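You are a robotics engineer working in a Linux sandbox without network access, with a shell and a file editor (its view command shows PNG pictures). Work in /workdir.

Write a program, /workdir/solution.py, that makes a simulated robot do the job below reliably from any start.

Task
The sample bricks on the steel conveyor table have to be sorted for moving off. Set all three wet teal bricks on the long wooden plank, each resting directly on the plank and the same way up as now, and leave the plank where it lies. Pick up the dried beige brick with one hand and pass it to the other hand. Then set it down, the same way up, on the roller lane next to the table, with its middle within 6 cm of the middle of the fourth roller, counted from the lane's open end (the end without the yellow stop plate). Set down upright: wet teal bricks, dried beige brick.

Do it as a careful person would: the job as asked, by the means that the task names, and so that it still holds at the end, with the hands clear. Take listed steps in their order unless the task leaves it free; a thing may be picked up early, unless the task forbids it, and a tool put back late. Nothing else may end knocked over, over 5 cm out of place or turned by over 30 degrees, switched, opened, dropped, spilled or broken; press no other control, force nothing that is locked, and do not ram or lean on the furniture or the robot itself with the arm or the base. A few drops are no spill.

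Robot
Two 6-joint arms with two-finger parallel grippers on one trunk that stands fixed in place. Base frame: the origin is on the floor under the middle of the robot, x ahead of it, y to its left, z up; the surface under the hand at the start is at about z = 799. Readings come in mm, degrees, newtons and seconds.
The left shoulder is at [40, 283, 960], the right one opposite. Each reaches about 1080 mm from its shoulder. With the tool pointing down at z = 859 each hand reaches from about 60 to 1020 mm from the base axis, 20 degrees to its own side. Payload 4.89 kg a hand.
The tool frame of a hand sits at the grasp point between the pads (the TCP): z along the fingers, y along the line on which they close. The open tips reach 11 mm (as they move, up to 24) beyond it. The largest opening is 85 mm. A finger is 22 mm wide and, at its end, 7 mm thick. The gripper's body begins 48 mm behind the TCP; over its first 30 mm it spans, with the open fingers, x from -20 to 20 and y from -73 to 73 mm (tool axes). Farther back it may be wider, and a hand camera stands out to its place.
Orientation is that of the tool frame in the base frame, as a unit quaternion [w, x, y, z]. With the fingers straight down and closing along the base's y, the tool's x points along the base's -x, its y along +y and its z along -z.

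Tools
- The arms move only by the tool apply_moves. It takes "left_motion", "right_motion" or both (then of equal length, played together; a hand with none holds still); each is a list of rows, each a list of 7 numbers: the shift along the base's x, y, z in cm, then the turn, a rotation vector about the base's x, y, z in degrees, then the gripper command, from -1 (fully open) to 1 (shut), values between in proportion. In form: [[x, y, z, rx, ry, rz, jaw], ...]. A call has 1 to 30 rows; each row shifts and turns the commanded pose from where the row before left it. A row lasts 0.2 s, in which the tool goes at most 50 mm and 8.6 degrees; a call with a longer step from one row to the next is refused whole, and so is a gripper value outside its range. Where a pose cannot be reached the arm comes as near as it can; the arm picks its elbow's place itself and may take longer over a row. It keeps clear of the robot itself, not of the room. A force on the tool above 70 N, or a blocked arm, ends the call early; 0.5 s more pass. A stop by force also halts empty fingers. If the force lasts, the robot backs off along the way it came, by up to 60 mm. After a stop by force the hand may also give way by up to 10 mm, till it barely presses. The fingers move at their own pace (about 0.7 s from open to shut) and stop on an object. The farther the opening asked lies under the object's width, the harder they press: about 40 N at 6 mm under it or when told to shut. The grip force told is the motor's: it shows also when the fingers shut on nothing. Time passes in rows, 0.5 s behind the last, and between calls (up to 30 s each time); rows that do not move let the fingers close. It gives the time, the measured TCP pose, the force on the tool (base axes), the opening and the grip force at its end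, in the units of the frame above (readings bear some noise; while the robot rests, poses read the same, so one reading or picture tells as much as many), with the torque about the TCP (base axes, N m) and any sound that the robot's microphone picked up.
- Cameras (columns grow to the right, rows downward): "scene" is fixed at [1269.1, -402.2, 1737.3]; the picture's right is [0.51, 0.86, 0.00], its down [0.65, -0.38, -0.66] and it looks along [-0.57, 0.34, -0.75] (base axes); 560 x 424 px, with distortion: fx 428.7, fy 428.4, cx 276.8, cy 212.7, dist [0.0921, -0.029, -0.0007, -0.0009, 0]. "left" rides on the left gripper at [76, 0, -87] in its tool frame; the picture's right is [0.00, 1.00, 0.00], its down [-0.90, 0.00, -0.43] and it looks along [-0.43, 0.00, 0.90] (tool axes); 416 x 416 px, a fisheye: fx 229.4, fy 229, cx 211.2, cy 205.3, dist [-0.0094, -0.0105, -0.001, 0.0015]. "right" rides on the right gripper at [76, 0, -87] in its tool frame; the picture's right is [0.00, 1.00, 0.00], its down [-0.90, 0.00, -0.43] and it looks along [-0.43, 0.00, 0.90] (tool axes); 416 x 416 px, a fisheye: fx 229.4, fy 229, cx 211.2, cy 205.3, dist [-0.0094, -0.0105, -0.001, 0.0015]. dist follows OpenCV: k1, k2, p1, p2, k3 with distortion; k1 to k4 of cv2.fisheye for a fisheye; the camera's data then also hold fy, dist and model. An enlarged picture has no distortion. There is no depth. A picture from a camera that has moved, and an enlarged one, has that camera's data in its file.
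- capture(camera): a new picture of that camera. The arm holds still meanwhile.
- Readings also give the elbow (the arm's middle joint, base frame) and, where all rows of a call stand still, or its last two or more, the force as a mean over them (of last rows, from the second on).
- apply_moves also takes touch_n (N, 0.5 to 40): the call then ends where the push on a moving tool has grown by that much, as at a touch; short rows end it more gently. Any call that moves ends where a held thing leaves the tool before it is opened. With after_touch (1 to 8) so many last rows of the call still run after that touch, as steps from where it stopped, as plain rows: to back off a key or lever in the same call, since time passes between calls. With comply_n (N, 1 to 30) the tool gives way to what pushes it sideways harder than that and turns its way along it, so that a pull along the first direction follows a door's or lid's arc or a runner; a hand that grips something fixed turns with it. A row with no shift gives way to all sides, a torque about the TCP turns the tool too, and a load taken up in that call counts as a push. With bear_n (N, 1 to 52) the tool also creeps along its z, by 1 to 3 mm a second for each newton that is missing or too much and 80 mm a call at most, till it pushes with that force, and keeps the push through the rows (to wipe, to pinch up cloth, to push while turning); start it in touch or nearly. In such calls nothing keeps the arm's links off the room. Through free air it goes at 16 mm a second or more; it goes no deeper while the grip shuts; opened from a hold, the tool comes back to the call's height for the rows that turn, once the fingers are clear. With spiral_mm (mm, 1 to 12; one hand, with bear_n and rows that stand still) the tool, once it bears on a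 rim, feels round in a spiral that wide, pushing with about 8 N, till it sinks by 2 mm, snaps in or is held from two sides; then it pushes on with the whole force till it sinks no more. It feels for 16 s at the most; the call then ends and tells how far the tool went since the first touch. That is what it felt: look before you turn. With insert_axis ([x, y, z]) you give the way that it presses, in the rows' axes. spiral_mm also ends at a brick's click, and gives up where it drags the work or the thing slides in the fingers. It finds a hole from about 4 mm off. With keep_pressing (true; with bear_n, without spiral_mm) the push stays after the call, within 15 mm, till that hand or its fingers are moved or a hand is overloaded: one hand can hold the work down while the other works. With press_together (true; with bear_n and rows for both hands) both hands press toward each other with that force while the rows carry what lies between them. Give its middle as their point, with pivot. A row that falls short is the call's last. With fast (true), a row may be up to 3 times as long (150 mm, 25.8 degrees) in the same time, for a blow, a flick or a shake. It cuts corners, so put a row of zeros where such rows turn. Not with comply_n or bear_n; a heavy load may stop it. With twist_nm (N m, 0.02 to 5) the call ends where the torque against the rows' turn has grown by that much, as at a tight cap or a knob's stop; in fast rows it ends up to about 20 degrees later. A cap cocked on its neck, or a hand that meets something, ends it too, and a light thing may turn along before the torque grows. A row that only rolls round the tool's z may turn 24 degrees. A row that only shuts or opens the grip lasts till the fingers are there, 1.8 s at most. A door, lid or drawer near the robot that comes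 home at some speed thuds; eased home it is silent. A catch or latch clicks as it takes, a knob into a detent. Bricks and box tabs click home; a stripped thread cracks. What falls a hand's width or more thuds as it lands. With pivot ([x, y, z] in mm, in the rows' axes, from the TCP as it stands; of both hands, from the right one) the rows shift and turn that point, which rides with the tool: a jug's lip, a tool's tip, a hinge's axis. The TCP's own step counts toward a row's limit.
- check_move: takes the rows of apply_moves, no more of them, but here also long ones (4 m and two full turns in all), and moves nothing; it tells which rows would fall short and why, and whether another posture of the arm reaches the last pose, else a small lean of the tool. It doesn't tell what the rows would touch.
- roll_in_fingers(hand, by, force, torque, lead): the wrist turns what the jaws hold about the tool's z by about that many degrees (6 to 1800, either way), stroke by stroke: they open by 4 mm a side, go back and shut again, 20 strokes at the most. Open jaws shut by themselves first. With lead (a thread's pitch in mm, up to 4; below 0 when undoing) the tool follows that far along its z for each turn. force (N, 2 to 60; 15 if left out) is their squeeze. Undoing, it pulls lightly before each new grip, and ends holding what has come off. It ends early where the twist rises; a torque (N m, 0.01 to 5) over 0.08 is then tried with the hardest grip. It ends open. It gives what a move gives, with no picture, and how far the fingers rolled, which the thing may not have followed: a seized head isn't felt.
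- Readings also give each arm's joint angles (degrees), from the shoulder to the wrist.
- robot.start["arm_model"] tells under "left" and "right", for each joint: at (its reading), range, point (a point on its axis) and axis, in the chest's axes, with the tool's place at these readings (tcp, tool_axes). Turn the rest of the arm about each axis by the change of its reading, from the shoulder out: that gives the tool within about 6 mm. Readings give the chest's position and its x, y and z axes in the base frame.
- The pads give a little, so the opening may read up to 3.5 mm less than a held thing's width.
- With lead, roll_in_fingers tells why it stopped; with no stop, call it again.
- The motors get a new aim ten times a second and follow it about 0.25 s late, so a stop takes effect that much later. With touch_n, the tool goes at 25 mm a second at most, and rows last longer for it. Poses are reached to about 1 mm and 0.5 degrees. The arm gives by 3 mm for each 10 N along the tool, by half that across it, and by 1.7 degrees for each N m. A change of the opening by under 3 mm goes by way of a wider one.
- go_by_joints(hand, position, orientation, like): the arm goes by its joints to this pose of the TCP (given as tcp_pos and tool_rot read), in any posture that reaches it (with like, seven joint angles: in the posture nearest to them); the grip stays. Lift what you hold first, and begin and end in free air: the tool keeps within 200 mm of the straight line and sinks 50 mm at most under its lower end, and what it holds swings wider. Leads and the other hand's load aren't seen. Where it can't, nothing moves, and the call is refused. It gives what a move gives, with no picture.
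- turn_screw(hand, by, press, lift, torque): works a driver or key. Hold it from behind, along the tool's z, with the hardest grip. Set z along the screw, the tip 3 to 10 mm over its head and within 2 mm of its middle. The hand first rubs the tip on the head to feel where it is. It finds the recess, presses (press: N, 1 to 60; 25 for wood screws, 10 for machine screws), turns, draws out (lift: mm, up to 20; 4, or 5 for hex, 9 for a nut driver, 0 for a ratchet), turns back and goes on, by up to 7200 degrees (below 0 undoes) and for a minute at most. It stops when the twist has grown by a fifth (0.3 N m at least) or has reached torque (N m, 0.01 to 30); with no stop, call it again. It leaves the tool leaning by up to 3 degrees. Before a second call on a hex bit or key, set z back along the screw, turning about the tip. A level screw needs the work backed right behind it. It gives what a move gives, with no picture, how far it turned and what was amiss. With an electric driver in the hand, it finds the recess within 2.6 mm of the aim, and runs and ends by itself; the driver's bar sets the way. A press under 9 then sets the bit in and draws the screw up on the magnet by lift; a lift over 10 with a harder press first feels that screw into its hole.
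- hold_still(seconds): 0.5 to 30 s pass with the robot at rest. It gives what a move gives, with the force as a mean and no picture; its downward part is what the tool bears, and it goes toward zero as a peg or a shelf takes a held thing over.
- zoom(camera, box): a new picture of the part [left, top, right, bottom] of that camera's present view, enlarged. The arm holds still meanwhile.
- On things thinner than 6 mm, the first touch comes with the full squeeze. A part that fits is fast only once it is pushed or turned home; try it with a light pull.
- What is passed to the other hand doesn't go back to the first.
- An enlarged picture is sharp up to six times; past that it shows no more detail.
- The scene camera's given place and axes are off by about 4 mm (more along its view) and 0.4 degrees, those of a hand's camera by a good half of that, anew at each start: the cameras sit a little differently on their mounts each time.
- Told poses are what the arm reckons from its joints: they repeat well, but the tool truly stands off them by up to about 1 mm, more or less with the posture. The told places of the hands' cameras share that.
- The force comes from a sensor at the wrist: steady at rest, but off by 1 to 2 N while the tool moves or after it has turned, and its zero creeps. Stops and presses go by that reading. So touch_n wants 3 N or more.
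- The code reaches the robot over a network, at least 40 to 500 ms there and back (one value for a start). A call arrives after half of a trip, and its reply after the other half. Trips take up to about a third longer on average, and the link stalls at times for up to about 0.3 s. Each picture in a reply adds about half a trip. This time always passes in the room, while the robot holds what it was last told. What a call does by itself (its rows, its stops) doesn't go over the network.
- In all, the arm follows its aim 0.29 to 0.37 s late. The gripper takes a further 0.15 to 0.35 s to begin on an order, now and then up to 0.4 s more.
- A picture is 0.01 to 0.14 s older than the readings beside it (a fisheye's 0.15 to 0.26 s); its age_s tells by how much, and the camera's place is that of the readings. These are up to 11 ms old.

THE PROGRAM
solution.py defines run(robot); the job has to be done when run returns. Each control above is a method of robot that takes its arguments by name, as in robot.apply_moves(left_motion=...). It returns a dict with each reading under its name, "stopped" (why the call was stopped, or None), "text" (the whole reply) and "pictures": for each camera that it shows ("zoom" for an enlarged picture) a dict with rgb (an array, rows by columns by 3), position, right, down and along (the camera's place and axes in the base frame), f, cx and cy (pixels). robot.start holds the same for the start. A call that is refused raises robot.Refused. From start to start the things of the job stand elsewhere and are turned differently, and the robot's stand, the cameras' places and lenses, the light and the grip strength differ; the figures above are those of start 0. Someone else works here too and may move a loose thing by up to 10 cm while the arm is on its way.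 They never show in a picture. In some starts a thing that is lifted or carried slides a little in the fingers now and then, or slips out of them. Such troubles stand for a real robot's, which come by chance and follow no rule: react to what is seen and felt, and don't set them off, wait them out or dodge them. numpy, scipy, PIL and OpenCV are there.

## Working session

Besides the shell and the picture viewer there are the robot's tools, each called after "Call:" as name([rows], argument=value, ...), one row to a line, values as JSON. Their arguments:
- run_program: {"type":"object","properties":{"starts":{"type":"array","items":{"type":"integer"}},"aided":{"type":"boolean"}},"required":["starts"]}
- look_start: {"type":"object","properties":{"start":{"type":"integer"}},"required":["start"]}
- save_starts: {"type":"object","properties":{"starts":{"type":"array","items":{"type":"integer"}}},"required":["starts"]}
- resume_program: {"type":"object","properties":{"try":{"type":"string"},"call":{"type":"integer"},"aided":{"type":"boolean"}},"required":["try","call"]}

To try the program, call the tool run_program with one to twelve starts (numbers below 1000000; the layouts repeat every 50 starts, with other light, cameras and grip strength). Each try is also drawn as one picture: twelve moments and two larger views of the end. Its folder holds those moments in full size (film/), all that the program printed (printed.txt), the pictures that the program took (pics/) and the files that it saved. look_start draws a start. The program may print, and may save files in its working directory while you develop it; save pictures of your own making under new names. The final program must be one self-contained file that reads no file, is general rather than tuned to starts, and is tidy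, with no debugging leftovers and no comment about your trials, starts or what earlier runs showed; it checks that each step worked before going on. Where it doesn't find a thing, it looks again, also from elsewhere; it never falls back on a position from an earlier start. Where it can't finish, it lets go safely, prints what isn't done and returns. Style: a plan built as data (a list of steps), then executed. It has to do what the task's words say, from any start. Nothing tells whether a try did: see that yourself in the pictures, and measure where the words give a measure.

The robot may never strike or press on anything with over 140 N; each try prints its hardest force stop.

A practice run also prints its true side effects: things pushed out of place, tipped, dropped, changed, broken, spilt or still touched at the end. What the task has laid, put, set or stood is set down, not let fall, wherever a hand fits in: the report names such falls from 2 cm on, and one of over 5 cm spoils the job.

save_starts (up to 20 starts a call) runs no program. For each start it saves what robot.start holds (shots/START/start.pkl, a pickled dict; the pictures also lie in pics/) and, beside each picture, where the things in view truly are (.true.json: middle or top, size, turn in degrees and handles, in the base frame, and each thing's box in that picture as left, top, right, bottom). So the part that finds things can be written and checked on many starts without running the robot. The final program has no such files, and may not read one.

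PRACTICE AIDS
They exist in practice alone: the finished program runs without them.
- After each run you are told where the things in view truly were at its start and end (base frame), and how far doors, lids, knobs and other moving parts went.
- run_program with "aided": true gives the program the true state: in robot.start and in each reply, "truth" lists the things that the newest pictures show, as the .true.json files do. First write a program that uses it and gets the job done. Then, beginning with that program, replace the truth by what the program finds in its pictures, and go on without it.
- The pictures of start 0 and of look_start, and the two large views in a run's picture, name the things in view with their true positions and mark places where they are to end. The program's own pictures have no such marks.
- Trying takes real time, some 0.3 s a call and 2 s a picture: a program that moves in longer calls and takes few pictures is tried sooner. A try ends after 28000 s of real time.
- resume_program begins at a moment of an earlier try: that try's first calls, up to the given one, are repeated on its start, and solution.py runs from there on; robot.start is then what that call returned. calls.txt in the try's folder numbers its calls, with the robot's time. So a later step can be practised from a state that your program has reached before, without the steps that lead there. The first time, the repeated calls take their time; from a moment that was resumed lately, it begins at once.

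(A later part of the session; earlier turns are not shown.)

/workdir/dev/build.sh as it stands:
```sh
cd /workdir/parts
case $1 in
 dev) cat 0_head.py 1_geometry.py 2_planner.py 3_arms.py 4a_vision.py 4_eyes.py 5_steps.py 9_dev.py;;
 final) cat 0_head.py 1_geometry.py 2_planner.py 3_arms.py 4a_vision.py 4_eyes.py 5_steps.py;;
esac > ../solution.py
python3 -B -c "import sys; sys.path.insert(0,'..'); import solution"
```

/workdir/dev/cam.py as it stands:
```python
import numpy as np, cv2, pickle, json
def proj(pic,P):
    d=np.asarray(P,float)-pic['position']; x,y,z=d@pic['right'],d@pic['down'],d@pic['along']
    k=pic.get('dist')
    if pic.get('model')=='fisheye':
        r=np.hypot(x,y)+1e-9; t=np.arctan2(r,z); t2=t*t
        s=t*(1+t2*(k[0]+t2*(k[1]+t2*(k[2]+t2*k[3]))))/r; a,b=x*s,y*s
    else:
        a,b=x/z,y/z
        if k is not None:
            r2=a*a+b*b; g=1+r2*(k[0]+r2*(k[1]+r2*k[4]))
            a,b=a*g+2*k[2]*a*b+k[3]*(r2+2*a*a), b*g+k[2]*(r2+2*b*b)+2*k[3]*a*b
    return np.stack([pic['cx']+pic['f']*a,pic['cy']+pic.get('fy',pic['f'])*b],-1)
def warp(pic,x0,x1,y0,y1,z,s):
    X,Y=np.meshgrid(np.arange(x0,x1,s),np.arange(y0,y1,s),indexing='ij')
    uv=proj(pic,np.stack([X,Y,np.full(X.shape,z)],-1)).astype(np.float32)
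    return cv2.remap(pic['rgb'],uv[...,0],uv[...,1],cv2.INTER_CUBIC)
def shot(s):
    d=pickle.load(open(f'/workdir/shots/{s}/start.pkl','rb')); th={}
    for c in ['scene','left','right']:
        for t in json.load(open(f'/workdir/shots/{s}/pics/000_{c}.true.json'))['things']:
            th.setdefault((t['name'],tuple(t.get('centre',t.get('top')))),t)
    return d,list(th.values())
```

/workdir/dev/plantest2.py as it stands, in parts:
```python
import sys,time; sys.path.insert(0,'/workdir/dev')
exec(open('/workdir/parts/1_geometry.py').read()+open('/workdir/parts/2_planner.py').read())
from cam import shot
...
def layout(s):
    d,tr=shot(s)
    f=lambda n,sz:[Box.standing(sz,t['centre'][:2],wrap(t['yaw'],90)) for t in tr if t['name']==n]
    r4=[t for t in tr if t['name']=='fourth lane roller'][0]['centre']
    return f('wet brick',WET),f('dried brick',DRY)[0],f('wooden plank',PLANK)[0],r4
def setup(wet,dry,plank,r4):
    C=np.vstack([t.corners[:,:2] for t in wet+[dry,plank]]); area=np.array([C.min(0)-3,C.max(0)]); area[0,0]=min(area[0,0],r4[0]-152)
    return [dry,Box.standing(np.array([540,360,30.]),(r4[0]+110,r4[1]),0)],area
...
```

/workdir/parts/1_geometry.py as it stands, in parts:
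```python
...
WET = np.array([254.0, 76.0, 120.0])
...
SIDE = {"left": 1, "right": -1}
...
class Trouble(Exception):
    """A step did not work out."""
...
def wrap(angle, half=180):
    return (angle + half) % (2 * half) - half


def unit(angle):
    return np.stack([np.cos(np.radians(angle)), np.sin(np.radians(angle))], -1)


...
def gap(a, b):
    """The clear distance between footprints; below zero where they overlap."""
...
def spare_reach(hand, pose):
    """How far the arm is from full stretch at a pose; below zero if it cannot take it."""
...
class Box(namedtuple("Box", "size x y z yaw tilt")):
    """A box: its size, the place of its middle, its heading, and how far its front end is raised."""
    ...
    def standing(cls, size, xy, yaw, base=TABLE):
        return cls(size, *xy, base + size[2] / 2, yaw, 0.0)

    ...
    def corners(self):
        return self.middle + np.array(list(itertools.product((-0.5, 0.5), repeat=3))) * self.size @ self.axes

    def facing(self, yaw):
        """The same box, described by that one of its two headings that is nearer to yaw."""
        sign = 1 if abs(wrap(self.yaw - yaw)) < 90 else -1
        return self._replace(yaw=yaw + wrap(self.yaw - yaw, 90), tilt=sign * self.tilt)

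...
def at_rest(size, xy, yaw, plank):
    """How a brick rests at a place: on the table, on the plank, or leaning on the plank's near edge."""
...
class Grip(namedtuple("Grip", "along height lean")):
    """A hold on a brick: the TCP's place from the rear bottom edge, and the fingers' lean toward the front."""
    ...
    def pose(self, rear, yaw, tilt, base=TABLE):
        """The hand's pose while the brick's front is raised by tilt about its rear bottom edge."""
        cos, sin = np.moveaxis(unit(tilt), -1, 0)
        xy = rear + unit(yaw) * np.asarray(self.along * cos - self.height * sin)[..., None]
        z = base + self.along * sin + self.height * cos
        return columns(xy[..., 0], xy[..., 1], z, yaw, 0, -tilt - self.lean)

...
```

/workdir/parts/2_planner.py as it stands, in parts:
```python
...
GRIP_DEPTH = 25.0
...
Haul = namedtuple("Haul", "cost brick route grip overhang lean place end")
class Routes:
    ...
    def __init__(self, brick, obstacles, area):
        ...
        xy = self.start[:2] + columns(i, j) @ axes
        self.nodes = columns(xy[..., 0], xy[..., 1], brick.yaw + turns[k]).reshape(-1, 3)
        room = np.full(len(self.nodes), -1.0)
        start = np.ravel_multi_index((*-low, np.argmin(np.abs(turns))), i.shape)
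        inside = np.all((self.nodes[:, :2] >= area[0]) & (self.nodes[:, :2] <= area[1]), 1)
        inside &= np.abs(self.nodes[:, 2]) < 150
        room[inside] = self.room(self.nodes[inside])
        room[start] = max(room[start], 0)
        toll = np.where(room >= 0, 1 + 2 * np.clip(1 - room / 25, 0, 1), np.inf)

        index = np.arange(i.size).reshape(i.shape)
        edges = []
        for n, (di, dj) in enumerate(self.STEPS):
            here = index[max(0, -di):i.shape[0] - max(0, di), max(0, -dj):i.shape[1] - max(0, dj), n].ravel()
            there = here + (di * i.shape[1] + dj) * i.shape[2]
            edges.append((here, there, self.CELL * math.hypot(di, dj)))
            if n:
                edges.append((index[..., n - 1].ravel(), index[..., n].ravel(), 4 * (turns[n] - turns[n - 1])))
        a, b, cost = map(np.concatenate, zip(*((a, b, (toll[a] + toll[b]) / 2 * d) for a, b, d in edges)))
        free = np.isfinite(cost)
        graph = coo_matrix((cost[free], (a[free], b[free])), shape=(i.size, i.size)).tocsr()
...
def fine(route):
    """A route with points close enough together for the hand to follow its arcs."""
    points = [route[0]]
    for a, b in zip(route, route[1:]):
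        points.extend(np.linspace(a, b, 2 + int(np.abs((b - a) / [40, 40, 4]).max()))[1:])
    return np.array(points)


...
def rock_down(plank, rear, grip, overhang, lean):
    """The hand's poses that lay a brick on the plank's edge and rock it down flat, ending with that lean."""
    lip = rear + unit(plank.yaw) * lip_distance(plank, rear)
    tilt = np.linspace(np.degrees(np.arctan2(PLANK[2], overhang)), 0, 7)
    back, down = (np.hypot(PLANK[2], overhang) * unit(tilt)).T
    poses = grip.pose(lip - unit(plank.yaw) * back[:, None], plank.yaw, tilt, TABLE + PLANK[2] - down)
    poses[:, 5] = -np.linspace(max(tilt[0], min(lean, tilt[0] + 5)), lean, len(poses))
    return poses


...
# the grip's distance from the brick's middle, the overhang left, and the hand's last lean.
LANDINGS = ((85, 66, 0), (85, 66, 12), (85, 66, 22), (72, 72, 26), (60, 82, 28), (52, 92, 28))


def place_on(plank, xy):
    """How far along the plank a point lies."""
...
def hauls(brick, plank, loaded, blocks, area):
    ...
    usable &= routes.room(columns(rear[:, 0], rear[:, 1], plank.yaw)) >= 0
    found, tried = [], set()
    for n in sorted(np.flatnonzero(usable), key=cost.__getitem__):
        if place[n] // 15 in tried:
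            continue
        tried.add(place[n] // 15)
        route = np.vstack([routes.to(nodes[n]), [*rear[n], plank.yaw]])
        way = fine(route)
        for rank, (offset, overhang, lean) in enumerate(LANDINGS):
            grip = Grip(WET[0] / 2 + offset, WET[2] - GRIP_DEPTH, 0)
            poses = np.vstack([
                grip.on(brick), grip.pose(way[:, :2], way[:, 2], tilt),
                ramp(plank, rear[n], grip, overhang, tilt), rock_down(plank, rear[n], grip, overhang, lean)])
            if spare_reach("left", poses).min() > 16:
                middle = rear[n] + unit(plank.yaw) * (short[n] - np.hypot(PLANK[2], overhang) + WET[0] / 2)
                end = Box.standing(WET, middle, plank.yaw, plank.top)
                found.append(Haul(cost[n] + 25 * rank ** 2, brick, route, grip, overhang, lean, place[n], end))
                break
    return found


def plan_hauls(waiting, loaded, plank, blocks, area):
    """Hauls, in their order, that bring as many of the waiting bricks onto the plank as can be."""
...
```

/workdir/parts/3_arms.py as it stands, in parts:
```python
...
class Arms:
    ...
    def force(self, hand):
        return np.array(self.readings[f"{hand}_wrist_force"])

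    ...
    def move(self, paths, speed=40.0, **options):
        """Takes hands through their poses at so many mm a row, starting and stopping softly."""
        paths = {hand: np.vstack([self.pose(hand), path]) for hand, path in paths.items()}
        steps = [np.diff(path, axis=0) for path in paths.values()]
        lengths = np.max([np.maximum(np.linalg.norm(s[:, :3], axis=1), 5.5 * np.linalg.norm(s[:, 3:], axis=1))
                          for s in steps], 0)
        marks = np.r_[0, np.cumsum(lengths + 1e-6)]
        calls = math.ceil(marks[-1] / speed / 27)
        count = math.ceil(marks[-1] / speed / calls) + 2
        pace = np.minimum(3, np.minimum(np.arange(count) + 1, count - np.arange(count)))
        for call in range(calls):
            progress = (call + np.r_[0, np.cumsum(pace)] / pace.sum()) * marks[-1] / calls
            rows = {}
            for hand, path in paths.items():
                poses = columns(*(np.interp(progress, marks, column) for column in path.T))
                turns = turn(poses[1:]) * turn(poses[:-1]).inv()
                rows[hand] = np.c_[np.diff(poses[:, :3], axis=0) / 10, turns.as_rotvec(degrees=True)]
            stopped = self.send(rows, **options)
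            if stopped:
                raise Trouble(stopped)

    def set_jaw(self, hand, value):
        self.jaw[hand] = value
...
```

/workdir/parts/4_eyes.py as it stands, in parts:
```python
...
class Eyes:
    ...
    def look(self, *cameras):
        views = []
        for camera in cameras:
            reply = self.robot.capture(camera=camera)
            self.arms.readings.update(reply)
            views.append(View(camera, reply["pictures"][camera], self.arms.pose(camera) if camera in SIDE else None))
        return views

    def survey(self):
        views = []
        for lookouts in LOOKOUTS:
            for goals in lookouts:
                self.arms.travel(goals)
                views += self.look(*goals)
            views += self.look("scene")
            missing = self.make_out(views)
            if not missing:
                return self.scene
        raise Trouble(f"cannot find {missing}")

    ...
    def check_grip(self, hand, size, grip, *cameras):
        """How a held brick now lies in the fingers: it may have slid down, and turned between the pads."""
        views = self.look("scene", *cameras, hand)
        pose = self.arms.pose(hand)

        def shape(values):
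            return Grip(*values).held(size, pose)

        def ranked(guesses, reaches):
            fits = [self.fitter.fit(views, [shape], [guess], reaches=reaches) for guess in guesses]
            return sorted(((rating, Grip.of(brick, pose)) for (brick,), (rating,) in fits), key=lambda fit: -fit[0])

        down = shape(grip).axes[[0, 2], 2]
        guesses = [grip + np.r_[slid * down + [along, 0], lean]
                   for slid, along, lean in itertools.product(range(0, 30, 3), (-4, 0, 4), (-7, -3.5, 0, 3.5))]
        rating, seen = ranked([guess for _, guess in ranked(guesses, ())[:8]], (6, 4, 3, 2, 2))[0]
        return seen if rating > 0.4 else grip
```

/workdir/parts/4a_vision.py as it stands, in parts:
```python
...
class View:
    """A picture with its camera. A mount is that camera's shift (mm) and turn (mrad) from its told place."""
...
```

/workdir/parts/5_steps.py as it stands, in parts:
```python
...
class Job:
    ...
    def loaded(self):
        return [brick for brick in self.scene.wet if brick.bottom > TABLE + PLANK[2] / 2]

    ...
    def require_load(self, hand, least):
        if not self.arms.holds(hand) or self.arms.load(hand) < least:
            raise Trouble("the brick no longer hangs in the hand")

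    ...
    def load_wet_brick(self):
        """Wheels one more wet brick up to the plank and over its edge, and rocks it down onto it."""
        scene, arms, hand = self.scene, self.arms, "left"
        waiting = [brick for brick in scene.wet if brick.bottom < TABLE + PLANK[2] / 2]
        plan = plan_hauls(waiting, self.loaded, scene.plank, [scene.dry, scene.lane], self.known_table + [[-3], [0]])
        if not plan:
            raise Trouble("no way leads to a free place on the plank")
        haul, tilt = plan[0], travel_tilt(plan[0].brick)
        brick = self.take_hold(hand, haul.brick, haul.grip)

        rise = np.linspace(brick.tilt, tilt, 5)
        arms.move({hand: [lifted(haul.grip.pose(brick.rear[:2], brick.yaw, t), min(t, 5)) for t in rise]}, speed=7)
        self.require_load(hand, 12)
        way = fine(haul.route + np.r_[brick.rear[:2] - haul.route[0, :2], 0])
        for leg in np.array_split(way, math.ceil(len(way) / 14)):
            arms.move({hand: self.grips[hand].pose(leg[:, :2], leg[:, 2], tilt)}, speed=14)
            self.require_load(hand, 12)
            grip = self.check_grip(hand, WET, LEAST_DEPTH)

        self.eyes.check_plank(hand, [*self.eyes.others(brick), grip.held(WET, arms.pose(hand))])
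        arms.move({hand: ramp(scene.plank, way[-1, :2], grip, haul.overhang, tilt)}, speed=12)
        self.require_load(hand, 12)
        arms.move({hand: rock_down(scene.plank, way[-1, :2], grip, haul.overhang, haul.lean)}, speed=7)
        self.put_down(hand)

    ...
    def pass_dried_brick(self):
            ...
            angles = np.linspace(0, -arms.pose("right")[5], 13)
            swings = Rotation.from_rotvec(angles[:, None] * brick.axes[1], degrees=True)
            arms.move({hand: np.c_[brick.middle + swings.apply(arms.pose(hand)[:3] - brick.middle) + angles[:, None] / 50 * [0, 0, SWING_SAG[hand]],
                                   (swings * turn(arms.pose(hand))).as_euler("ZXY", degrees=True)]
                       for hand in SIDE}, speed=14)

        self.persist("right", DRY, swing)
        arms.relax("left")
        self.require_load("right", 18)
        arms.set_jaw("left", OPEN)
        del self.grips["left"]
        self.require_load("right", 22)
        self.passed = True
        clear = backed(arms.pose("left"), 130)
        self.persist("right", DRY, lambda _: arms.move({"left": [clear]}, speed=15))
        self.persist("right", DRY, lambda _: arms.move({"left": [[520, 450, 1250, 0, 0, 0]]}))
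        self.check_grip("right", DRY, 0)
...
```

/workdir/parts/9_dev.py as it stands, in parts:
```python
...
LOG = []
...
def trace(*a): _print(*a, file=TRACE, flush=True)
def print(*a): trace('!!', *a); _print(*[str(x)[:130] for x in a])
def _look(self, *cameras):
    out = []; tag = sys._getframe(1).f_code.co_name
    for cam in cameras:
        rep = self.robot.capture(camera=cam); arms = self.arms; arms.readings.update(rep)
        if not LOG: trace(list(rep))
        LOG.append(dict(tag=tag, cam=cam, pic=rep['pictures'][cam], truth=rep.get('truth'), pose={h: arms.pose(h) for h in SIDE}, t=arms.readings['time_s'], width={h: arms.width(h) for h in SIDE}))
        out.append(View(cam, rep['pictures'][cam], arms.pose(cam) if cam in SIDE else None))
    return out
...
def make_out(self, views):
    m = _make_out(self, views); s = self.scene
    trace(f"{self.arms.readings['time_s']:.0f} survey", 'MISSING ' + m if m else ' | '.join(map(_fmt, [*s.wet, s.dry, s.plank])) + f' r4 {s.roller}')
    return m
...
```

```bash
cd /workdir; for s in 1 3 58 60 61; do echo == $s; grep -v relax runs/014_start$s/trace.txt | cut -c1-150 | sed -n '/close_on l.* -27\] F/,$p' | grep -v survey | awk '/grip/{next} {print}' | sed 's/w 7[0-9.]* //' ; done
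```

```text
== 1
195 close_on l [589 628 893 -63   0 -27] F [4 0 0] g 20 | [598 611 856] y117 t0 in [  0   1 -42] 
202 lift_dri l [599 611 954 -63   0   0] F [  0   1 -31] g 20 | [599 612 908] y117 t29 in [ -1   0 -45] 
204 carry l [598 611 970 -63   0   1] F [ -1   0 -31] g 20 | [598 612 925] y117 t29 in [ -1   0 -45] 
208 carry l [481 611 972 -63   0   0] F [  0   1 -30] g 20 | [481 612 926] y117 t28 in [ -1   0 -46] 
214 carry l [481 339 979 -77   0   0] F [ -1   2 -30] g 20 | [481 340 933] y103 t28 in [ -1   0 -46] 
221 carry l [481  68 979 -90   0   0] F [ -2   1 -29] g 19 | [482  69 933] y90 t28 in [ -1   1 -46] 
234 close_on r [482  32 959  90   0 -54] F [ 2 -1  0] g 20 | [481  69 933] y90 t28 in [  0   1 -45] 
240 swing l [481 104 961 -90   0 -54] F [ -4  -3 -15] g 20 | [482  68 932] y90 t24 in [ -2   0 -46] 
240 swing r [482  65 977  90   0   0] F [  7   1 -13] g 20 | [482  68 932] y90 t24 in [  3   1 -45] 
260 carry r [482  37 977  45   0   0] F [  0  -2 -29] g 19 | [481  38 927] y45 t24 in [  1   1 -50] 
266 carry r [482   7 977   0   0   0] F [ -1  -5 -31] g 20 | [482   8 926] y0 t24 in [  0   1 -51] 
270 carry r [ 481  -82 1003    0    0    0] F [ -1  -5 -30] g 20 | [481 -81 952] y0 t25 in [  0   1 -51] 
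277 carry r [ 650 -331 1000    0    0    0] F [ -2  -5 -31] g 20 | [ 650 -330  949] y0 t25 in [  0   1 -51] 
282 carry r [ 648 -332  960    0    0    0] F [ -1  -5 -30] g 20 | [ 649 -331  909] y0 t25 in [  1   1 -51] 
289 set_on_l r [ 593 -332  905    0    0  -24] F [ -1  -4 -18] g 20 | [ 613 -331  856] y0 t0 in [ -2   1 -53] 
== 3
300 close_on l [640 757 894 -67   0 -27] F [0 0 0] g 21 | [648 738 856] y113 t0 in [  1   0 -43] 
307 lift_dri l [648 739 952 -67   0   0] F [  2   1 -31] g 21 | [648 740 907] y112 t28 in [ -1   0 -45] 
310 carry l [648 739 969 -67   0   0] F [  1   0 -31] g 20 | [647 740 924] y112 t28 in [ -1   0 -45] 
313 carry l [588 739 972 -67   0   0] F [  2   1 -31] g 20 | [588 740 927] y112 t28 in [ -1   0 -45] 
320 carry l [579 515 980 -75   0   0] F [  2   2 -31] g 20 | [579 516 934] y105 t28 in [ -1   0 -46] 
327 carry l [569 292 978 -82   0   0] F [  1   2 -31] g 20 | [569 292 932] y97 t28 in [  0   0 -46] 
334 carry l [560  67 979 -90   0   0] F [  1   3 -30] g 20 | [560  67 933] y90 t27 in [  0   0 -46] 
350 close_on r [560  33 959  90   0 -55] F [-2 -1  2] g 21 | [560  68 933] y90 t27 in [  0   0 -44] 
355 swing l [561 104 962 -90   0 -54] F [  2   3 -13] g 21 | [561  67 934] y90 t26 in [ -1   0 -47] 
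355 swing r [560  66 978  90   0   0] F [ -1  -1 -14] g 21 | [561  67 934] y90 t26 in [  1  -1 -43] 
375 carry r [560  37 987  45   0   0] F [  1   0 -30] g 21 | [560  37 931] y45 t27 in [  0   0 -56] 
382 carry r [560   8 989   0   0   0] F [  2  -3 -30] g 20 | [560   8 933] y0 t27 in [  0   0 -56] 
387 carry r [ 561  -82 1012    0    0    0] F [  3  -1 -30] g 21 | [561 -82 956] y0 t26 in [  0   0 -57] 
395 carry r [ 705 -332 1010    0    0    0] F [  3  -2 -31] g 20 | [ 705 -332  954] y0 t26 in [  0   0 -56] 
400 carry r [ 705 -332  971    0    0    0] F [  2  -3 -30] g 20 | [ 705 -332  915] y0 t27 in [  0  -1 -56] 
407 set_on_l r [ 644 -332  918    0    0  -24] F [ -2  -1 -20] g 21 | [ 665 -332  864] y0 t5 in [ -3   0 -58] 
== 58
256 close_on l [691 775 894 -90   0 -27] F [ 4 -2  0] g 43 | [691 755 856] y90 t0 in [  0   0 -43] 
263 lift_dri l [692 756 942 -90   0   0] F [  0   0 -31] g 42 | [691 754 900] y90 t23 in [  2   0 -42] 
267 carry l [691 755 979 -90   0   0] F [  0  -1 -33] g 42 | [691 753 937] y90 t24 in [  2   0 -42] 
274 carry l [503 755 962 -90   0   0] F [  0   0 -31] g 43 | [504 753 919] y90 t24 in [  2   0 -43] 
282 carry l [503 511 967 -90   0   0] F [  0  -1 -32] g 42 | [504 509 925] y90 t24 in [  2   0 -42] 
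289 carry l [503 265 972 -90   0   0] F [  0   0 -32] g 42 | [503 263 929] y90 t24 in [  2   0 -43] 
297 carry l [504  21 968 -90   0   0] F [  0  -1 -32] g 42 | [504  19 925] y90 t24 in [  2   0 -43] 
314 close_on r [504 -14 954  90   0 -51] F [-2  1  2] g 42 | [504  19 925] y90 t24 in [ -2   0 -44] 
319 swing l [504  52 952 -90   0 -50] F [  0  -4 -17] g 42 | [505  18 926] y90 t26 in [  2   0 -42] 
319 swing r [504  20 970  90   0   0] F [ -1   3 -11] g 43 | [505  18 926] y90 t26 in [ -2  -1 -44] 
343 carry r [506 -11 977  45   0   0] F [ -2   1 -29] g 43 | [505 -12 932] y45 t26 in [ -2   0 -45] 
351 carry r [496 -41 968   0   0   0] F [ -3   1 -30] g 42 | [494 -40 923] y0 t26 in [ -2   1 -45] 
356 carry r [ 504 -130  996    0    0    0] F [ -3   1 -30] g 42 | [ 502 -130  951] y0 t26 in [ -2   0 -45] 
365 carry r [ 652 -380  998    0    0    0] F [ -4   1 -30] g 43 | [ 651 -380  954] y0 t26 in [ -1   0 -44] 
370 carry r [ 650 -380  958    0    0    0] F [ -3   1 -30] g 42 | [ 648 -380  913] y0 t27 in [ -2   0 -45] 
379 set_on_l r [ 594 -380  897    0    0  -27] F [ -4   2 -27] g 43 | [ 613 -380  856] y0 t0 in [ -2   0 -45] 
== 60
240 close_on l [526 723 894  12   0 -27] F [ 0 -2  0] g 38 | [545 727 856] y-168 t0 in [  0   0 -43] 
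247 lift_dri l [545 729 951  12   0   0] F [ -1   1 -29] g 38 | [547 729 909] y-168 t24 in [  2   0 -42] 
250 carry l [546 728 969  12   0   0] F [ -1   2 -29] g 37 | [547 728 926] y-168 t24 in [  1   0 -43] 
253 carry l [466 728 966  12   0   0] F [ -1   2 -29] g 37 | [467 728 916] y-168 t25 in [  1   0 -50] 
259 carry l [466 509 980 -22   0   0] F [ -1   1 -29] g 37 | [466 509 923] y158 t25 in [  0   1 -57] 
265 carry l [468 289 985 -56   0   0] F [ -1   1 -29] g 37 | [468 289 929] y124 t25 in [  0   0 -56] 
270 carry l [468  68 986 -90   0   0] F [ -1   0 -28] g 37 | [468  68 929] y90 t25 in [  0   0 -57] 
284 close_on r [468  34 956  90   0 -52] F [-2 -1  0] g 38 | [468  69 929] y90 t25 in [  0   0 -45] 
289 swing l [468 112 965 -90   0 -51] F [ 1 -6 -9] g 37 | [468  68 929] y90 t26 in [  0   0 -57] 
289 swing r [468  68 973  90   0   0] F [ -1   4 -20] g 38 | [468  68 929] y90 t26 in [  0   0 -44] 
307 carry r [468  38 983  45   0   0] F [ -3   2 -30] g 38 | [469  38 939] y45 t26 in [  1   0 -44] 
313 carry r [468   8 975   0   0   0] F [ -6   1 -29] g 38 | [469   8 931] y0 t26 in [  1   0 -44] 
317 carry r [467 -82 997   0   0   0] F [ -6   2 -29] g 38 | [468 -82 953] y0 t26 in [  1   0 -44] 
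324 carry r [ 607 -332  997    0    0    0] F [ -5   2 -29] g 38 | [ 608 -332  953] y0 t26 in [  1   0 -44] 
328 carry r [ 604 -333  955    0    0    0] F [ -5   1 -28] g 37 | [ 604 -333  911] y0 t26 in [  1  -1 -44] 
335 set_on_l r [ 548 -331  898    0    0  -26] F [ -8   0 -17] g 38 | [ 565 -331  858] y0 t1 in [ -2   0 -43] 
== 61
200 close_on l [560 722 893  -5   0 -27] F [ 0 -1  1] g 36 | [580 721 856] y-5 t0 in [  1   0 -42] 
207 lift_dri l [579 721 953  -5   0   0] F [ -2   2 -31] g 35 | [582 721 911] y-5 t25 in [  3   0 -42] 
209 carry l [578 722 969  -5   0   0] F [ -2   2 -31] g 36 | [581 721 927] y-5 t25 in [  3   0 -42] 
211 carry l [578 722 965  -5   0   0] F [ -2   2 -31] g 35 | [581 721 923] y-5 t25 in [  3   0 -42] 
216 carry l [572 505 972 -33   0   0] F [ -2   3 -30] g 36 | [574 504 930] y-33 t25 in [  3   0 -42] 
220 carry l [569 395 974 -48   0   0] F [ -3   3 -30] g 36 | [570 393 926] y-48 t25 in [  2   0 -48] STOP stopped in row 12 (left hand): the fo
224 carry l [566 291 977 -62   0   0] F [ -4   4 -29] g 36 | [568 289 929] y-62 t25 in [  2   1 -48] 
230 carry l [561  75 976 -90   0   0] F [ -5   4 -28] g 35 | [561  72 928] y-90 t25 in [  3   0 -48] 
243 close_on r [562  38 955  90   0 -52] F [-1  0  1] g 36 | [562  72 928] y-90 t25 in [ -1  -1 -43] 
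248 swing l [561 110 957 -90   0 -52] F [ -3  -5 -11] g 36 | [561  72 928] y-90 t26 in [  1   0 -48] 
248 swing r [561  72 972  90   0   0] F [  0   3 -14] g 36 | [561  72 928] y-90 t26 in [  0   0 -44] 
266 carry r [563  42 986  45   0   0] F [ -2   2 -27] g 35 | [563  42 942] y-135 t26 in [  0   0 -44] 
272 carry r [563  13 975   0   0   0] F [ -4   3 -24] g 36 | [563  12 932] y180 t27 in [  0   0 -43] 
276 carry r [563 -78 999   0   0   0] F [ -3   3 -25] g 35 | [563 -78 956] y180 t26 in [  0   0 -43] 
283 carry r [ 658 -328  999    0    0    0] F [ -4   2 -26] g 36 | [ 658 -329  956] y180 t26 in [  0  -1 -43] 
287 carry r [ 657 -328  959    0    0    0] F [ -3   3 -24] g 36 | [ 657 -328  916] y180 t27 in [  0   0 -43] 
292 set_on_l r [ 628 -329  928    0    0  -12] F [ -4   3 -26] g 35 | [ 637 -329  885] y180 t14 in [  0   0 -44] 
296 set_on_l r [ 598 -328  898    0    0  -27] F [ -4   2 -22] g 35 | [ 618 -329  859] y180 t1 in [ -1  -1 -44] 
```

```bash
cd /workdir; python3 - <<'E'
p='parts/2_planner.py'; s=open(p).read()
s=s.replace('''    poses[:, 5] = -np.linspace(max(tilt[0], min(lean, tilt[0] + 5)), lean, len(poses))
''','''    poses[:, 5] = -np.linspace(max(tilt[0] + grip.lean, min(lean, tilt[0] + 5)), max(lean, grip.lean), len(poses))
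''')
s=s.replace('''        for rank, (offset, overhang, lean) in enumerate(LANDINGS):
            grip = Grip(WET[0] / 2 + offset, WET[2] - GRIP_DEPTH, 0)
''','''        for slant, (rank, (offset, overhang, lean)) in itertools.product(SLANTS, enumerate(LANDINGS)):
            grip = Grip(WET[0] / 2 + offset, WET[2] - GRIP_DEPTH + slant / 6, slant)
''')
s=s.replace("found.append(Haul(cost[n] + 25 * rank ** 2, brick, route, grip, overhang, lean, place[n], end))",
 "effort = cost[n] + 25 * rank ** 2 + 60 * slant\n                found.append(Haul(effort, brick, route, grip, overhang, lean, place[n], end))")
s=s.replace('''(60, 82, 28), (52, 92, 28))
''','''(60, 82, 28), (52, 92, 28))
# A brick too far off for upright fingers is gripped at a slant.
SLANTS = (0, 12, 24)
''')
s=s.replace('''        toll = np.where(room >= 0, 1 + 2 * np.clip(1 - room / 25, 0, 1), np.inf)
''','''        toll = np.where(room >= 0, 1 + 2 * np.clip(1 - room / 25, 0, 1), np.inf)
        free = self.nodes[room >= 0]
        reach = spare_reach("left", Grip(0.8 * WET[0], WET[2], 0).pose(free[:, :2], free[:, 2], 0))
        toll[room >= 0] += np.clip(2 - reach / 15, 0, 12)
''')
open(p,'w').write(s)
E
cd dev; cat > p4.py <<'E'
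from plantest2 import *
import pickle
mode=sys.argv[1]; rng=np.random.default_rng(int(sys.argv[2])); bad=[]
def finish(wet,loaded,plank,blocks,area):
    wet=list(wet); loaded=list(loaded); out=[]
    while wet:
        P=plan_hauls(wet,loaded,plank,blocks,area)
        if not P: return out,False
        out.append(P[0]); wet=[w for w in wet if np.linalg.norm(w.xy-P[0].brick.xy)>1]; loaded.append(P[0].end)
    return out,True
def desc(P): return ' '.join(f"c{p.cost:.0f}/s{p.grip.lean}" for p in P)
for s in range(30):
    t0=time.time(); wet,dry,plank,r4=layout(s); blocks,area=setup(wet,dry,plank,r4); res=[]
    if mode=='drop':
        P,ok=finish(wet,[],plank,blocks,area); res.append('base '+desc(P)+('' if ok else ' FAIL'))
        for k,h in enumerate(P):
            rest=[w for w in wet if all(np.linalg.norm(w.xy-q.brick.xy)>1 for q in P[:k+1])]; loaded=[q.end for q in P[:k]]; way=fine(h.route)
            for i in rng.choice(len(way),1 if h.cost<700 else 3,replace=False):
                r=way[i]+rng.normal(0,[3,3,1]); b=at_rest(WET,r[:2]+unit(r[2])*127,r[2],plank); b=b.facing(wrap(b.yaw,90))
                Q,ok=finish(rest+[b],loaded,plank,blocks,area); res.append(f"[{desc(Q)}{'' if ok else ' FAIL'}]")
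                if not ok: bad.append((s,rest+[b],loaded,plank,blocks,area))
    else:
        for rep in range(3):
            while True:
                things=[*wet,dry]; k=rng.integers(4); d=rng.uniform(50,100)*unit(rng.uniform(0,360)); b=things[k]._replace(x=things[k].x+d[0],y=things[k].y+d[1],yaw=things[k].yaw+rng.uniform(-15,15))
                if all(gap(b.footprint,o.footprint)>15 for o in things[:k]+things[k+1:]+[plank,blocks[1]]) and b.corners[:,0].min()>r4[0]-200: break
            things[k]=b; bl,ar=setup(things[:3],things[3],plank,r4); ar=np.array([np.minimum(ar[0],area[0]),np.maximum(ar[1],area[1])])
            Q,ok=finish(things[:3],[],plank,bl,ar); res.append(f"[{desc(Q)}{'' if ok else ' FAIL'}]")
            if not ok: bad.append((s,things[:3],[],plank,bl,ar))
    print(s,*res,'%.0fs'%(time.time()-t0),flush=True)
pickle.dump([(s,[tuple(b) for b in w],[tuple(b) for b in l],tuple(p),[tuple(b) for b in bl],a) for s,w,l,p,bl,a in bad],open(f'bad_{mode}.pkl','wb'))
E
export OMP_NUM_THREADS=1 OPENBLAS_NUM_THREADS=1; (python3 p4.py drop 0 > /tmp/1 2>&1 &  python3 p4.py move 0 > /tmp/2 2>&1; wait); cat /tmp/1 /tmp/2
```

```text
0 base c437/s0 c518/s0 c999/s0 [c518/s0 c999/s0 c378/s0] [c439/s0 c987/s0] [c425/s0] [c669/s0] [c594/s0] 15s
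1 base c308/s0 c367/s0 c446/s0 [c366/s0 c446/s0 c275/s0] [c366/s0 c446/s0] [c312/s0] 9s
2 base c290/s0 c347/s0 c1459/s0 [c294/s0 c347/s0 c1459/s0] [c263/s0 c1459/s0] [c892/s0] [c932/s0] [c649/s0] 15s
3 base c446/s0 c892/s0 c944/s0 [c204/s0 c888/s0 c944/s0] [c612/s0 c942/s0] [c633/s0 c941/s0] [c276/s0 c951/s0] [c558/s0] [c971/s0] [c574/s0] 24s
4 base c303/s0 c614/s0 c307/s0 [c614/s0 c307/s0 c307/s0] [c307/s0 c400/s0] [c308/s0] 14s
5 base c573/s0 c701/s0 c1566/s0 [c699/s0 c1566/s0 c551/s0] [c706/s0 c1772/s0] [c728/s0 c1572/s0] [c256/s0 c1564/s0] [c1289/s0] [c1055/s0] [c640/s0] 22s
6 base c375/s0 c561/s0 c932/s0 [c356/s0 c561/s0 c932/s0] [c566/s0 c932/s0] [c470/s0] [c394/s0] [c655/s0] 12s
7 base c446/s0 c431/s0 c1446/s0 [c413/s0 c431/s0 c1436/s0] [c1446/s0 c318/s0] [c553/s0] [c1080/s0] [c621/s0] 12s
8 base c482/s0 c504/s0 c297/s0 [c219/s0 c504/s0 c297/s0] [c297/s0 c259/s0] [c296/s0] 16s
9 base c731/s0 c1453/s0 c1645/s0 [c628/s0 c1451/s0 c1649/s0] [c468/s0 c1452/s0 c1647/s0] [c568/s0 c1452/s0 c1646/s0] [c1031/s0 c1645/s0] [c1017/s0 c1647/s0] [c1192/s0 c1655/s0] [c909/s0] [c1605/s0] [c1513/s0] 27s
10 base c422/s0 c363/s0 c351/s0 [c363/s0 c351/s0 c330/s0] [c351/s0 c461/s0] [c296/s0] 11s
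11 base c427/s0 c764/s0 c750/s0 [c433/s0 c764/s0 c750/s0] [c750/s0 c305/s0] [c412/s0 c753/s0] [c373/s0 c750/s0] [c459/s0] [c639/s0] [c699/s0] 30s
12 base c423/s0 c338/s0 c478/s0 [c293/s0 c478/s0 c411/s0] [c318/s0 c478/s0] [c245/s0] 13s
13 base c447/s0 c903/s0 c367/s0 [c277/s0 c903/s0 c367/s0] [c332/s0 c607/s0] [c673/s0 c375/s0] [c332/s0 c532/s0] [c371/s0] 9s
14 base c303/s0 c407/s0 c635/s0 [c252/s0 c407/s0 c635/s0] [c635/s0 c268/s0] [c330/s0] 13s
15 base c382/s0 c426/s0 c900/s0 [c391/s0 c426/s0 c900/s0] [c379/s0 c923/s0] [c557/s0] [c363/s0] [c738/s0] 10s
16 base c323/s0 c551/s0 c1209/s0 [c315/s0 c551/s0 c1209/s0] [c487/s0 c1314/s0] [c1122/s0] [c587/s0] [c868/s0] 13s
17 base c369/s0 c941/s0 c553/s0 [c324/s0 c941/s0 c553/s0] [c328/s0 c553/s0] [c245/s0 c638/s0] [c553/s0 c239/s0] [c546/s0] 15s
18 base c318/s0 c389/s0 c359/s0 [c389/s0 c359/s0 c317/s0] [c391/s0 c359/s0] [c167/s0] 9s
19 base c424/s0 c486/s0 c602/s0 [c239/s0 c486/s0 c602/s0] [c329/s0 c594/s0] [c429/s0] 10s
20 base c470/s0 c428/s0 c378/s0 [c294/s0 c428/s0 c378/s0] [c376/s0 c270/s0] [c295/s0] 11s
21 base c307/s0 c342/s0 c793/s0 [c362/s0 c333/s0 c793/s0] [c793/s0 c296/s0] [c495/s0] [c736/s0] [c181/s0] 13s
22 base c282/s0 c1019/s0 c923/s0 [c276/s0 c1019/s0 c923/s0] [c923/s0 c589/s0] [c923/s0 c506/s0] [c923/s0 c513/s0] [c773/s0] [c271/s0] [c479/s0] 26s
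23 base c729/s0 c394/s0 c428/s0 [c394/s0 c428/s0 c752/s0] [c394/s0 c428/s0 c740/s0] [c394/s0 c428/s0 c677/s0] [c428/s0 c395/s0] [c421/s0] 26s
24 base c432/s0 c494/s0 c345/s0 [c400/s0 c494/s0 c345/s0] [c351/s0 c346/s0] [c298/s0] 10s
25 base c506/s0 c355/s0 c1526/s0 [c253/s0 c355/s0 c1524/s0] [c253/s0 c1526/s0] [c733/s0] [c958/s0] [c527/s0] 17s
26 base c566/s0 c609/s0 c774/s0 [c370/s0 c609/s0 c774/s0] [c689/s0 c485/s0] [c637/s0] [c751/s0] [c756/s0] 15s
27 base c483/s0 c1308/s0 c536/s0 [c458/s0 c1308/s0 c537/s0] [c907/s0 c543/s0] [c844/s0 c523/s0] [c753/s0 c541/s0] [c374/s0] 13s
28 base c345/s0 c400/s0 c297/s0 [c400/s0 c338/s0 c310/s0] [c297/s0 c351/s0] [c303/s0] 7s
29 base c473/s0 c413/s0 c529/s0 [c332/s0 c413/s0 c529/s0] [c321/s0 c529/s0] [c171/s0] 16s
0 [c437/s0 c518/s0 c999/s0] [c437/s0 c518/s0 c999/s0] [c437/s0 c518/s0 c999/s0] 16s
1 [c308/s0 c367/s0 c446/s0] [c308/s0 c367/s0 c446/s0] [c308/s0 c413/s0 c345/s0] 13s
2 [c407/s0 c290/s0 c1537/s0] [c290/s0 c347/s0 c1163/s0] [c290/s0 c347/s0 c1459/s0] 17s
3 [c725/s0 c892/s0 c916/s0] [c464/s0 c746/s0 c849/s0] [c446/s0 c892/s0 c944/s0] 22s
4 [c467/s0 c614/s0 c307/s0] [c303/s0 c614/s0 c307/s0] [c303/s0 c500/s0 c307/s0] 18s
5 [c573/s0 c751/s0 c1283/s0] [c574/s0 c670/s0 c1490/s0] [c573/s0 c701/s0 c1566/s0] 20s
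6 [c344/s0 c542/s0 c1005/s0] [c375/s0 c561/s0 c932/s0] [c392/s0 c561/s0 c932/s0] 15s
7 [c446/s0 c431/s0 c1621/s0] [c446/s0 c431/s0 c1446/s0] [c446/s0 c431/s0 c2078/s0] 20s
8 [c482/s0 c504/s0 c297/s0] [c644/s0 c504/s0 c297/s0] [c482/s0 c504/s0 c297/s0] 22s
9 [c838/s0 c1307/s0 c1553/s0] [c731/s0 c1453/s0 c1819/s0] [c1206/s0 c958/s0 c1687/s0] 15s
10 [c432/s0 c363/s0 c351/s0] [c422/s0 c363/s0 c351/s0] [c422/s0 c363/s0 c351/s0] 13s
11 [c427/s0 c764/s0 c750/s0] [c502/s0 c764/s0 c750/s0] [c460/s0 c764/s0 c750/s0] 26s
12 [c423/s0 c500/s0 c347/s0] [c487/s0 c604/s0 c348/s0] [c414/s0 c338/s0 c478/s0] 13s
13 [c449/s0 c903/s0 c367/s0] [c447/s0 c903/s0 c367/s0] [c447/s0 c903/s0 c367/s0] 9s
14 [c544/s0 c303/s0 c407/s0] [c303/s0 c458/s0 c635/s0] [c303/s0 c407/s0 c672/s0] 15s
15 [c382/s0 c426/s0 c900/s0] [c382/s0 c426/s0 c900/s0] [c382/s0 c426/s0 c900/s0] 11s
16 [c323/s0 c551/s0 c1209/s0] [c323/s0 c486/s0 c1117/s0] [c323/s0 c551/s0 c1209/s0] 15s
17 [c369/s0 c941/s0 c553/s0] [c369/s0 c941/s0 c553/s0] [c619/s0 c941/s0 c553/s0] 19s
18 [c318/s0 c389/s0 c359/s0] [c318/s0 c389/s0 c359/s0] [c318/s0 c389/s0 c359/s0] 14s
19 [c433/s0 c486/s0 c602/s0] [c424/s0 c456/s0 c932/s0] [c424/s0 c486/s0 c602/s0] 13s
20 [c470/s0 c428/s0 c378/s0] [c364/s0 c470/s0 c375/s0] [c363/s0 c380/s0 c470/s0] 18s
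21 [c307/s0 c342/s0 c793/s0] [c307/s0 c342/s0 c906/s0] [c744/s0 c307/s0 c342/s0] 15s
22 [c282/s0 c1082/s0 c923/s0] [c590/s0 c282/s0 c923/s0] [c282/s0 c1019/s0 c833/s0] 23s
23 [c729/s0 c394/s0 c428/s0] [c729/s0 c394/s0 c428/s0] [c793/s0 c394/s0 c428/s0] 17s
24 [c432/s0 c494/s0 c345/s0] [c494/s0 c364/s0 c423/s0] [c432/s0 c494/s0 c345/s0] 12s
25 [c519/s0 c355/s0 c1525/s0] [c404/s0 c355/s0 c1527/s0] [c506/s0 c1452/s0 c355/s0] 18s
26 [c566/s0 c689/s0 c548/s0] [c648/s0 c609/s0 c774/s0] [c566/s0 c689/s0 c582/s0] 17s
27 [c902/s0 c523/s0 c437/s0] [c307/s0 c1308/s0 c536/s0] [c902/s0 c466/s0 c442/s0] 10s
28 [c345/s0 c497/s0 c313/s0] [c449/s0 c684/s0 c401/s0] [c345/s0 c400/s0 c297/s0] 10s
29 [c444/s0 c413/s0 c529/s0] [c444/s0 c413/s0 c529/s0] [c444/s0 c413/s0 c529/s0] 24s
```

```bash
cd /workdir; grep -n "SLANTS\|reach = \|effort" parts/2_planner.py; grep -n "def force" -A6 parts/3_arms.py; cd dev; cat > p3.py <<'E'
from plantest2 import *
wet,dry,plank,r4=layout(7); blocks,area=setup(wet,dry,plank,r4)
b=Box.standing(WET,[758.7,-78.3],-9.)
L=[Box.standing(WET,[855.3,173.4],-1.,822),Box.standing(WET,[864.7,308],1.,822)]
for w,l in (([b],L),([b,[x for x in wet if x.y>300][0]],L[:1])):
    P=plan_hauls(w,l,plank,blocks,area)
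    print([(round(p.cost),round(p.brick.y),p.grip,round(p.place),p.overhang,p.lean,len(p.route)) for p in P])
E
export OMP_NUM_THREADS=1 OPENBLAS_NUM_THREADS=1; python3 p3.py
```

```text
41:        reach = spare_reach("left", Grip(0.8 * WET[0], WET[2], 0).pose(free[:, :2], free[:, 2], 0))
116:SLANTS = (0, 12, 24)
148:        for slant, (rank, (offset, overhang, lean)) in itertools.product(SLANTS, enumerate(LANDINGS)):
156:                effort = cost[n] + 25 * rank ** 2 + 60 * slant
157:                found.append(Haul(effort, brick, route, grip, overhang, lean, place[n], end))
19:    def force(self, hand):
20-        return np.array(self.readings[f"{hand}_wrist_force"])
21-
22-    def load(self, hand):
23-        return -self.force(hand)[2]
24-
25-    def width(self, hand):
[(2246, -78, Grip(along=np.float64(212.0), height=np.float64(97.0), lean=12), -302, 66, 22, 13)]
[(2246, -78, Grip(along=np.float64(212.0), height=np.float64(97.0), lean=12), -302, 66, 22, 13), (431, 381, Grip(along=np.float64(212.0), height=np.float64(95.0), lean=0), -12, 66, 0, 5)]
```

```bash
cd /workdir; for s in 1 3 58 60 61; do echo == $s; grep "close_on" runs/014_start$s/trace.txt | cut -c1-70; done; grep -c relax runs/014_start*/trace.txt
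```

```text
== 1
31 close_on l [620 350 895   0   0   0] F [0 0 0] w 76.0 g 20 | [535 3
85 close_on l [630 158 895 -20   0   0] F [0 1 0] w 76.0 g 20 | [549 1
139 close_on l [621 -10 895   0   0   0] F [0 2 0] w 76.0 g 20 | [535 
195 close_on l [589 628 893 -63   0 -27] F [4 0 0] w 71.5 g 20 | [598 
234 close_on r [482  32 959  90   0 -54] F [ 2 -1  0] w 71.5 g 20 | [4
== 3
36 close_on l [705 517 895  30   0   0] F [ 0 -2  0] w 76.0 g 21 | [63
101 close_on l [ 667  132  895 -100   -1    0] F [-5  0  0] w 76.0 g 2
177 close_on l [780 -78 895 -10   0   0] F [-3 -3  2] w 76.0 g 21 | [6
221 close_on l [767 -72 896  -9   0   0] F [ 0 -5  1] w 76.0 g 20 | [6
300 close_on l [640 757 894 -67   0 -27] F [0 0 0] w 71.6 g 21 | [648 
350 close_on r [560  33 959  90   0 -55] F [-2 -1  2] w 71.6 g 21 | [5
== 58
40 close_on l [626 146 894  55   0   0] F [-7  6  7] w 75.9 g 43 | [57
115 close_on l [604 410 895 -48   1   0] F [ 2 -3 -2] w 75.9 g 43 | [5
188 close_on l [657 287 895   0   0   0] F [4 0 1] w 75.9 g 42 | [570 
256 close_on l [691 775 894 -90   0 -27] F [ 4 -2  0] w 71.6 g 43 | [6
314 close_on r [504 -14 954  90   0 -51] F [-2  1  2] w 71.3 g 42 | [5
== 60
32 close_on l [609  12 895   5   0   0] F [ 1 -4  0] w 76.0 g 38 | [52
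88 close_on l [604 392 894 -38   0   0] F [-2 -4  1] w 76.0 g 38 | [53
145 close_on l [624 162 895 -14   0   0] F [2 4 0] w 76.0 g 38 | [539 
185 close_on l [622 207 895  -2   0   0] F [-1 -4  0] w 76.0 g 38 | [5
240 close_on l [526 723 894  12   0 -27] F [ 0 -2  0] w 71.5 g 38 | [5
284 close_on r [468  34 956  90   0 -52] F [-2 -1  0] w 71.2 g 38 | [4
== 61
32 close_on l [724 362 894 -15   0   0] F [ 0 -2  0] w 76.0 g 36 | [64
87 close_on l [748 170 894   0   0   0] F [-2  2  1] w 76.0 g 36 | [66
141 close_on l [666 -54 895 -46   0   0] F [-2 -5  0] w 76.0 g 36 | [6
200 close_on l [560 722 893  -5   0 -27] F [ 0 -1  1] w 71.2 g 36 | [5
243 close_on r [562  38 955  90   0 -52] F [-1  0  1] w 71.2 g 36 | [5
runs/014_start1/trace.txt:10
runs/014_start3/trace.txt:13
runs/014_start57/trace.txt:10
runs/014_start58/trace.txt:14
runs/014_start60/trace.txt:14
runs/014_start61/trace.txt:11
```

```bash
cd /workdir; python3 - <<'E'
p='parts/4_eyes.py'; s=open(p).read()
a=s.index("        views = []\n        for camera in cameras:"); b=s.index("    def survey")
s=s[:a]+'''        return [View(camera, self.robot.capture(camera=camera)["pictures"][camera],
                     self.arms.pose(camera) if camera in SIDE else None) for camera in cameras]

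'''+s[b:]
s=s.replace('''        views = self.look("scene", *cameras, hand)
        pose = self.arms.pose(hand)
''','''        pose, views = self.arms.pose(hand), self.look(hand, "scene", *cameras)
''')
open(p,'w').write(s)
p='parts/9_dev.py'; s=open(p).read()
s=s.replace("; arms.readings.update(rep)\n        if not LOG: trace(list(rep))\n","\n")
s=s.replace("""+ f' r4 {s.roller}')""","""+ f' r4 {s.roller}', 'F0', *[self.arms.force(h).round().astype(int) for h in SIDE])""")
open(p,'w').write(s)
p='parts/3_arms.py'; s=open(p).read()
s=s.replace('''            if stopped:
                raise Trouble(stopped)
''','''            if stopped:
                self.readings.update(self.robot.hold_still(seconds=0.5))
                raise Trouble(stopped)
''')
open(p,'w').write(s)
p='parts/5_steps.py'; s=open(p).read()
s=s.replace("self.require_load(hand, 12)","self.require_load(hand, 8)").replace(', 22)\n',', 16)\n').replace('self.require_load("right", 18)','self.require_load("right", 14)')
open(p,'w').write(s)
E
grep -n require_load parts/5_steps.py; sh dev/build.sh dev
cat > dev/sumry.sh <<'E'
# troubles with context for a run pattern
for r in /workdir/runs/$1*; do echo "== $r g$(grep -m1 -o ' g [0-9]*' $r/trace.txt)  F0 $(grep survey $r/trace.txt | sed 's/.*F0//' | tr -d '\n' | sed 's/  */ /g' | cut -c1-150)"; grep -v relax $r/trace.txt | grep '^!!\|STOP\|KEPT\|MISSING' | cut -c1-190 | uniq | head -${2:-12}; done
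E
```

```text
61:    def require_load(self, hand, least):
76:            self.require_load(hand, 0)
111:        self.require_load(hand, 8)
115:            self.require_load(hand, 8)
120:        self.require_load(hand, 8)
133:            self.require_load(hand, 16)
166:        self.require_load("left", 16)
179:        self.require_load("right", 14)
182:        self.require_load("right", 16)
```

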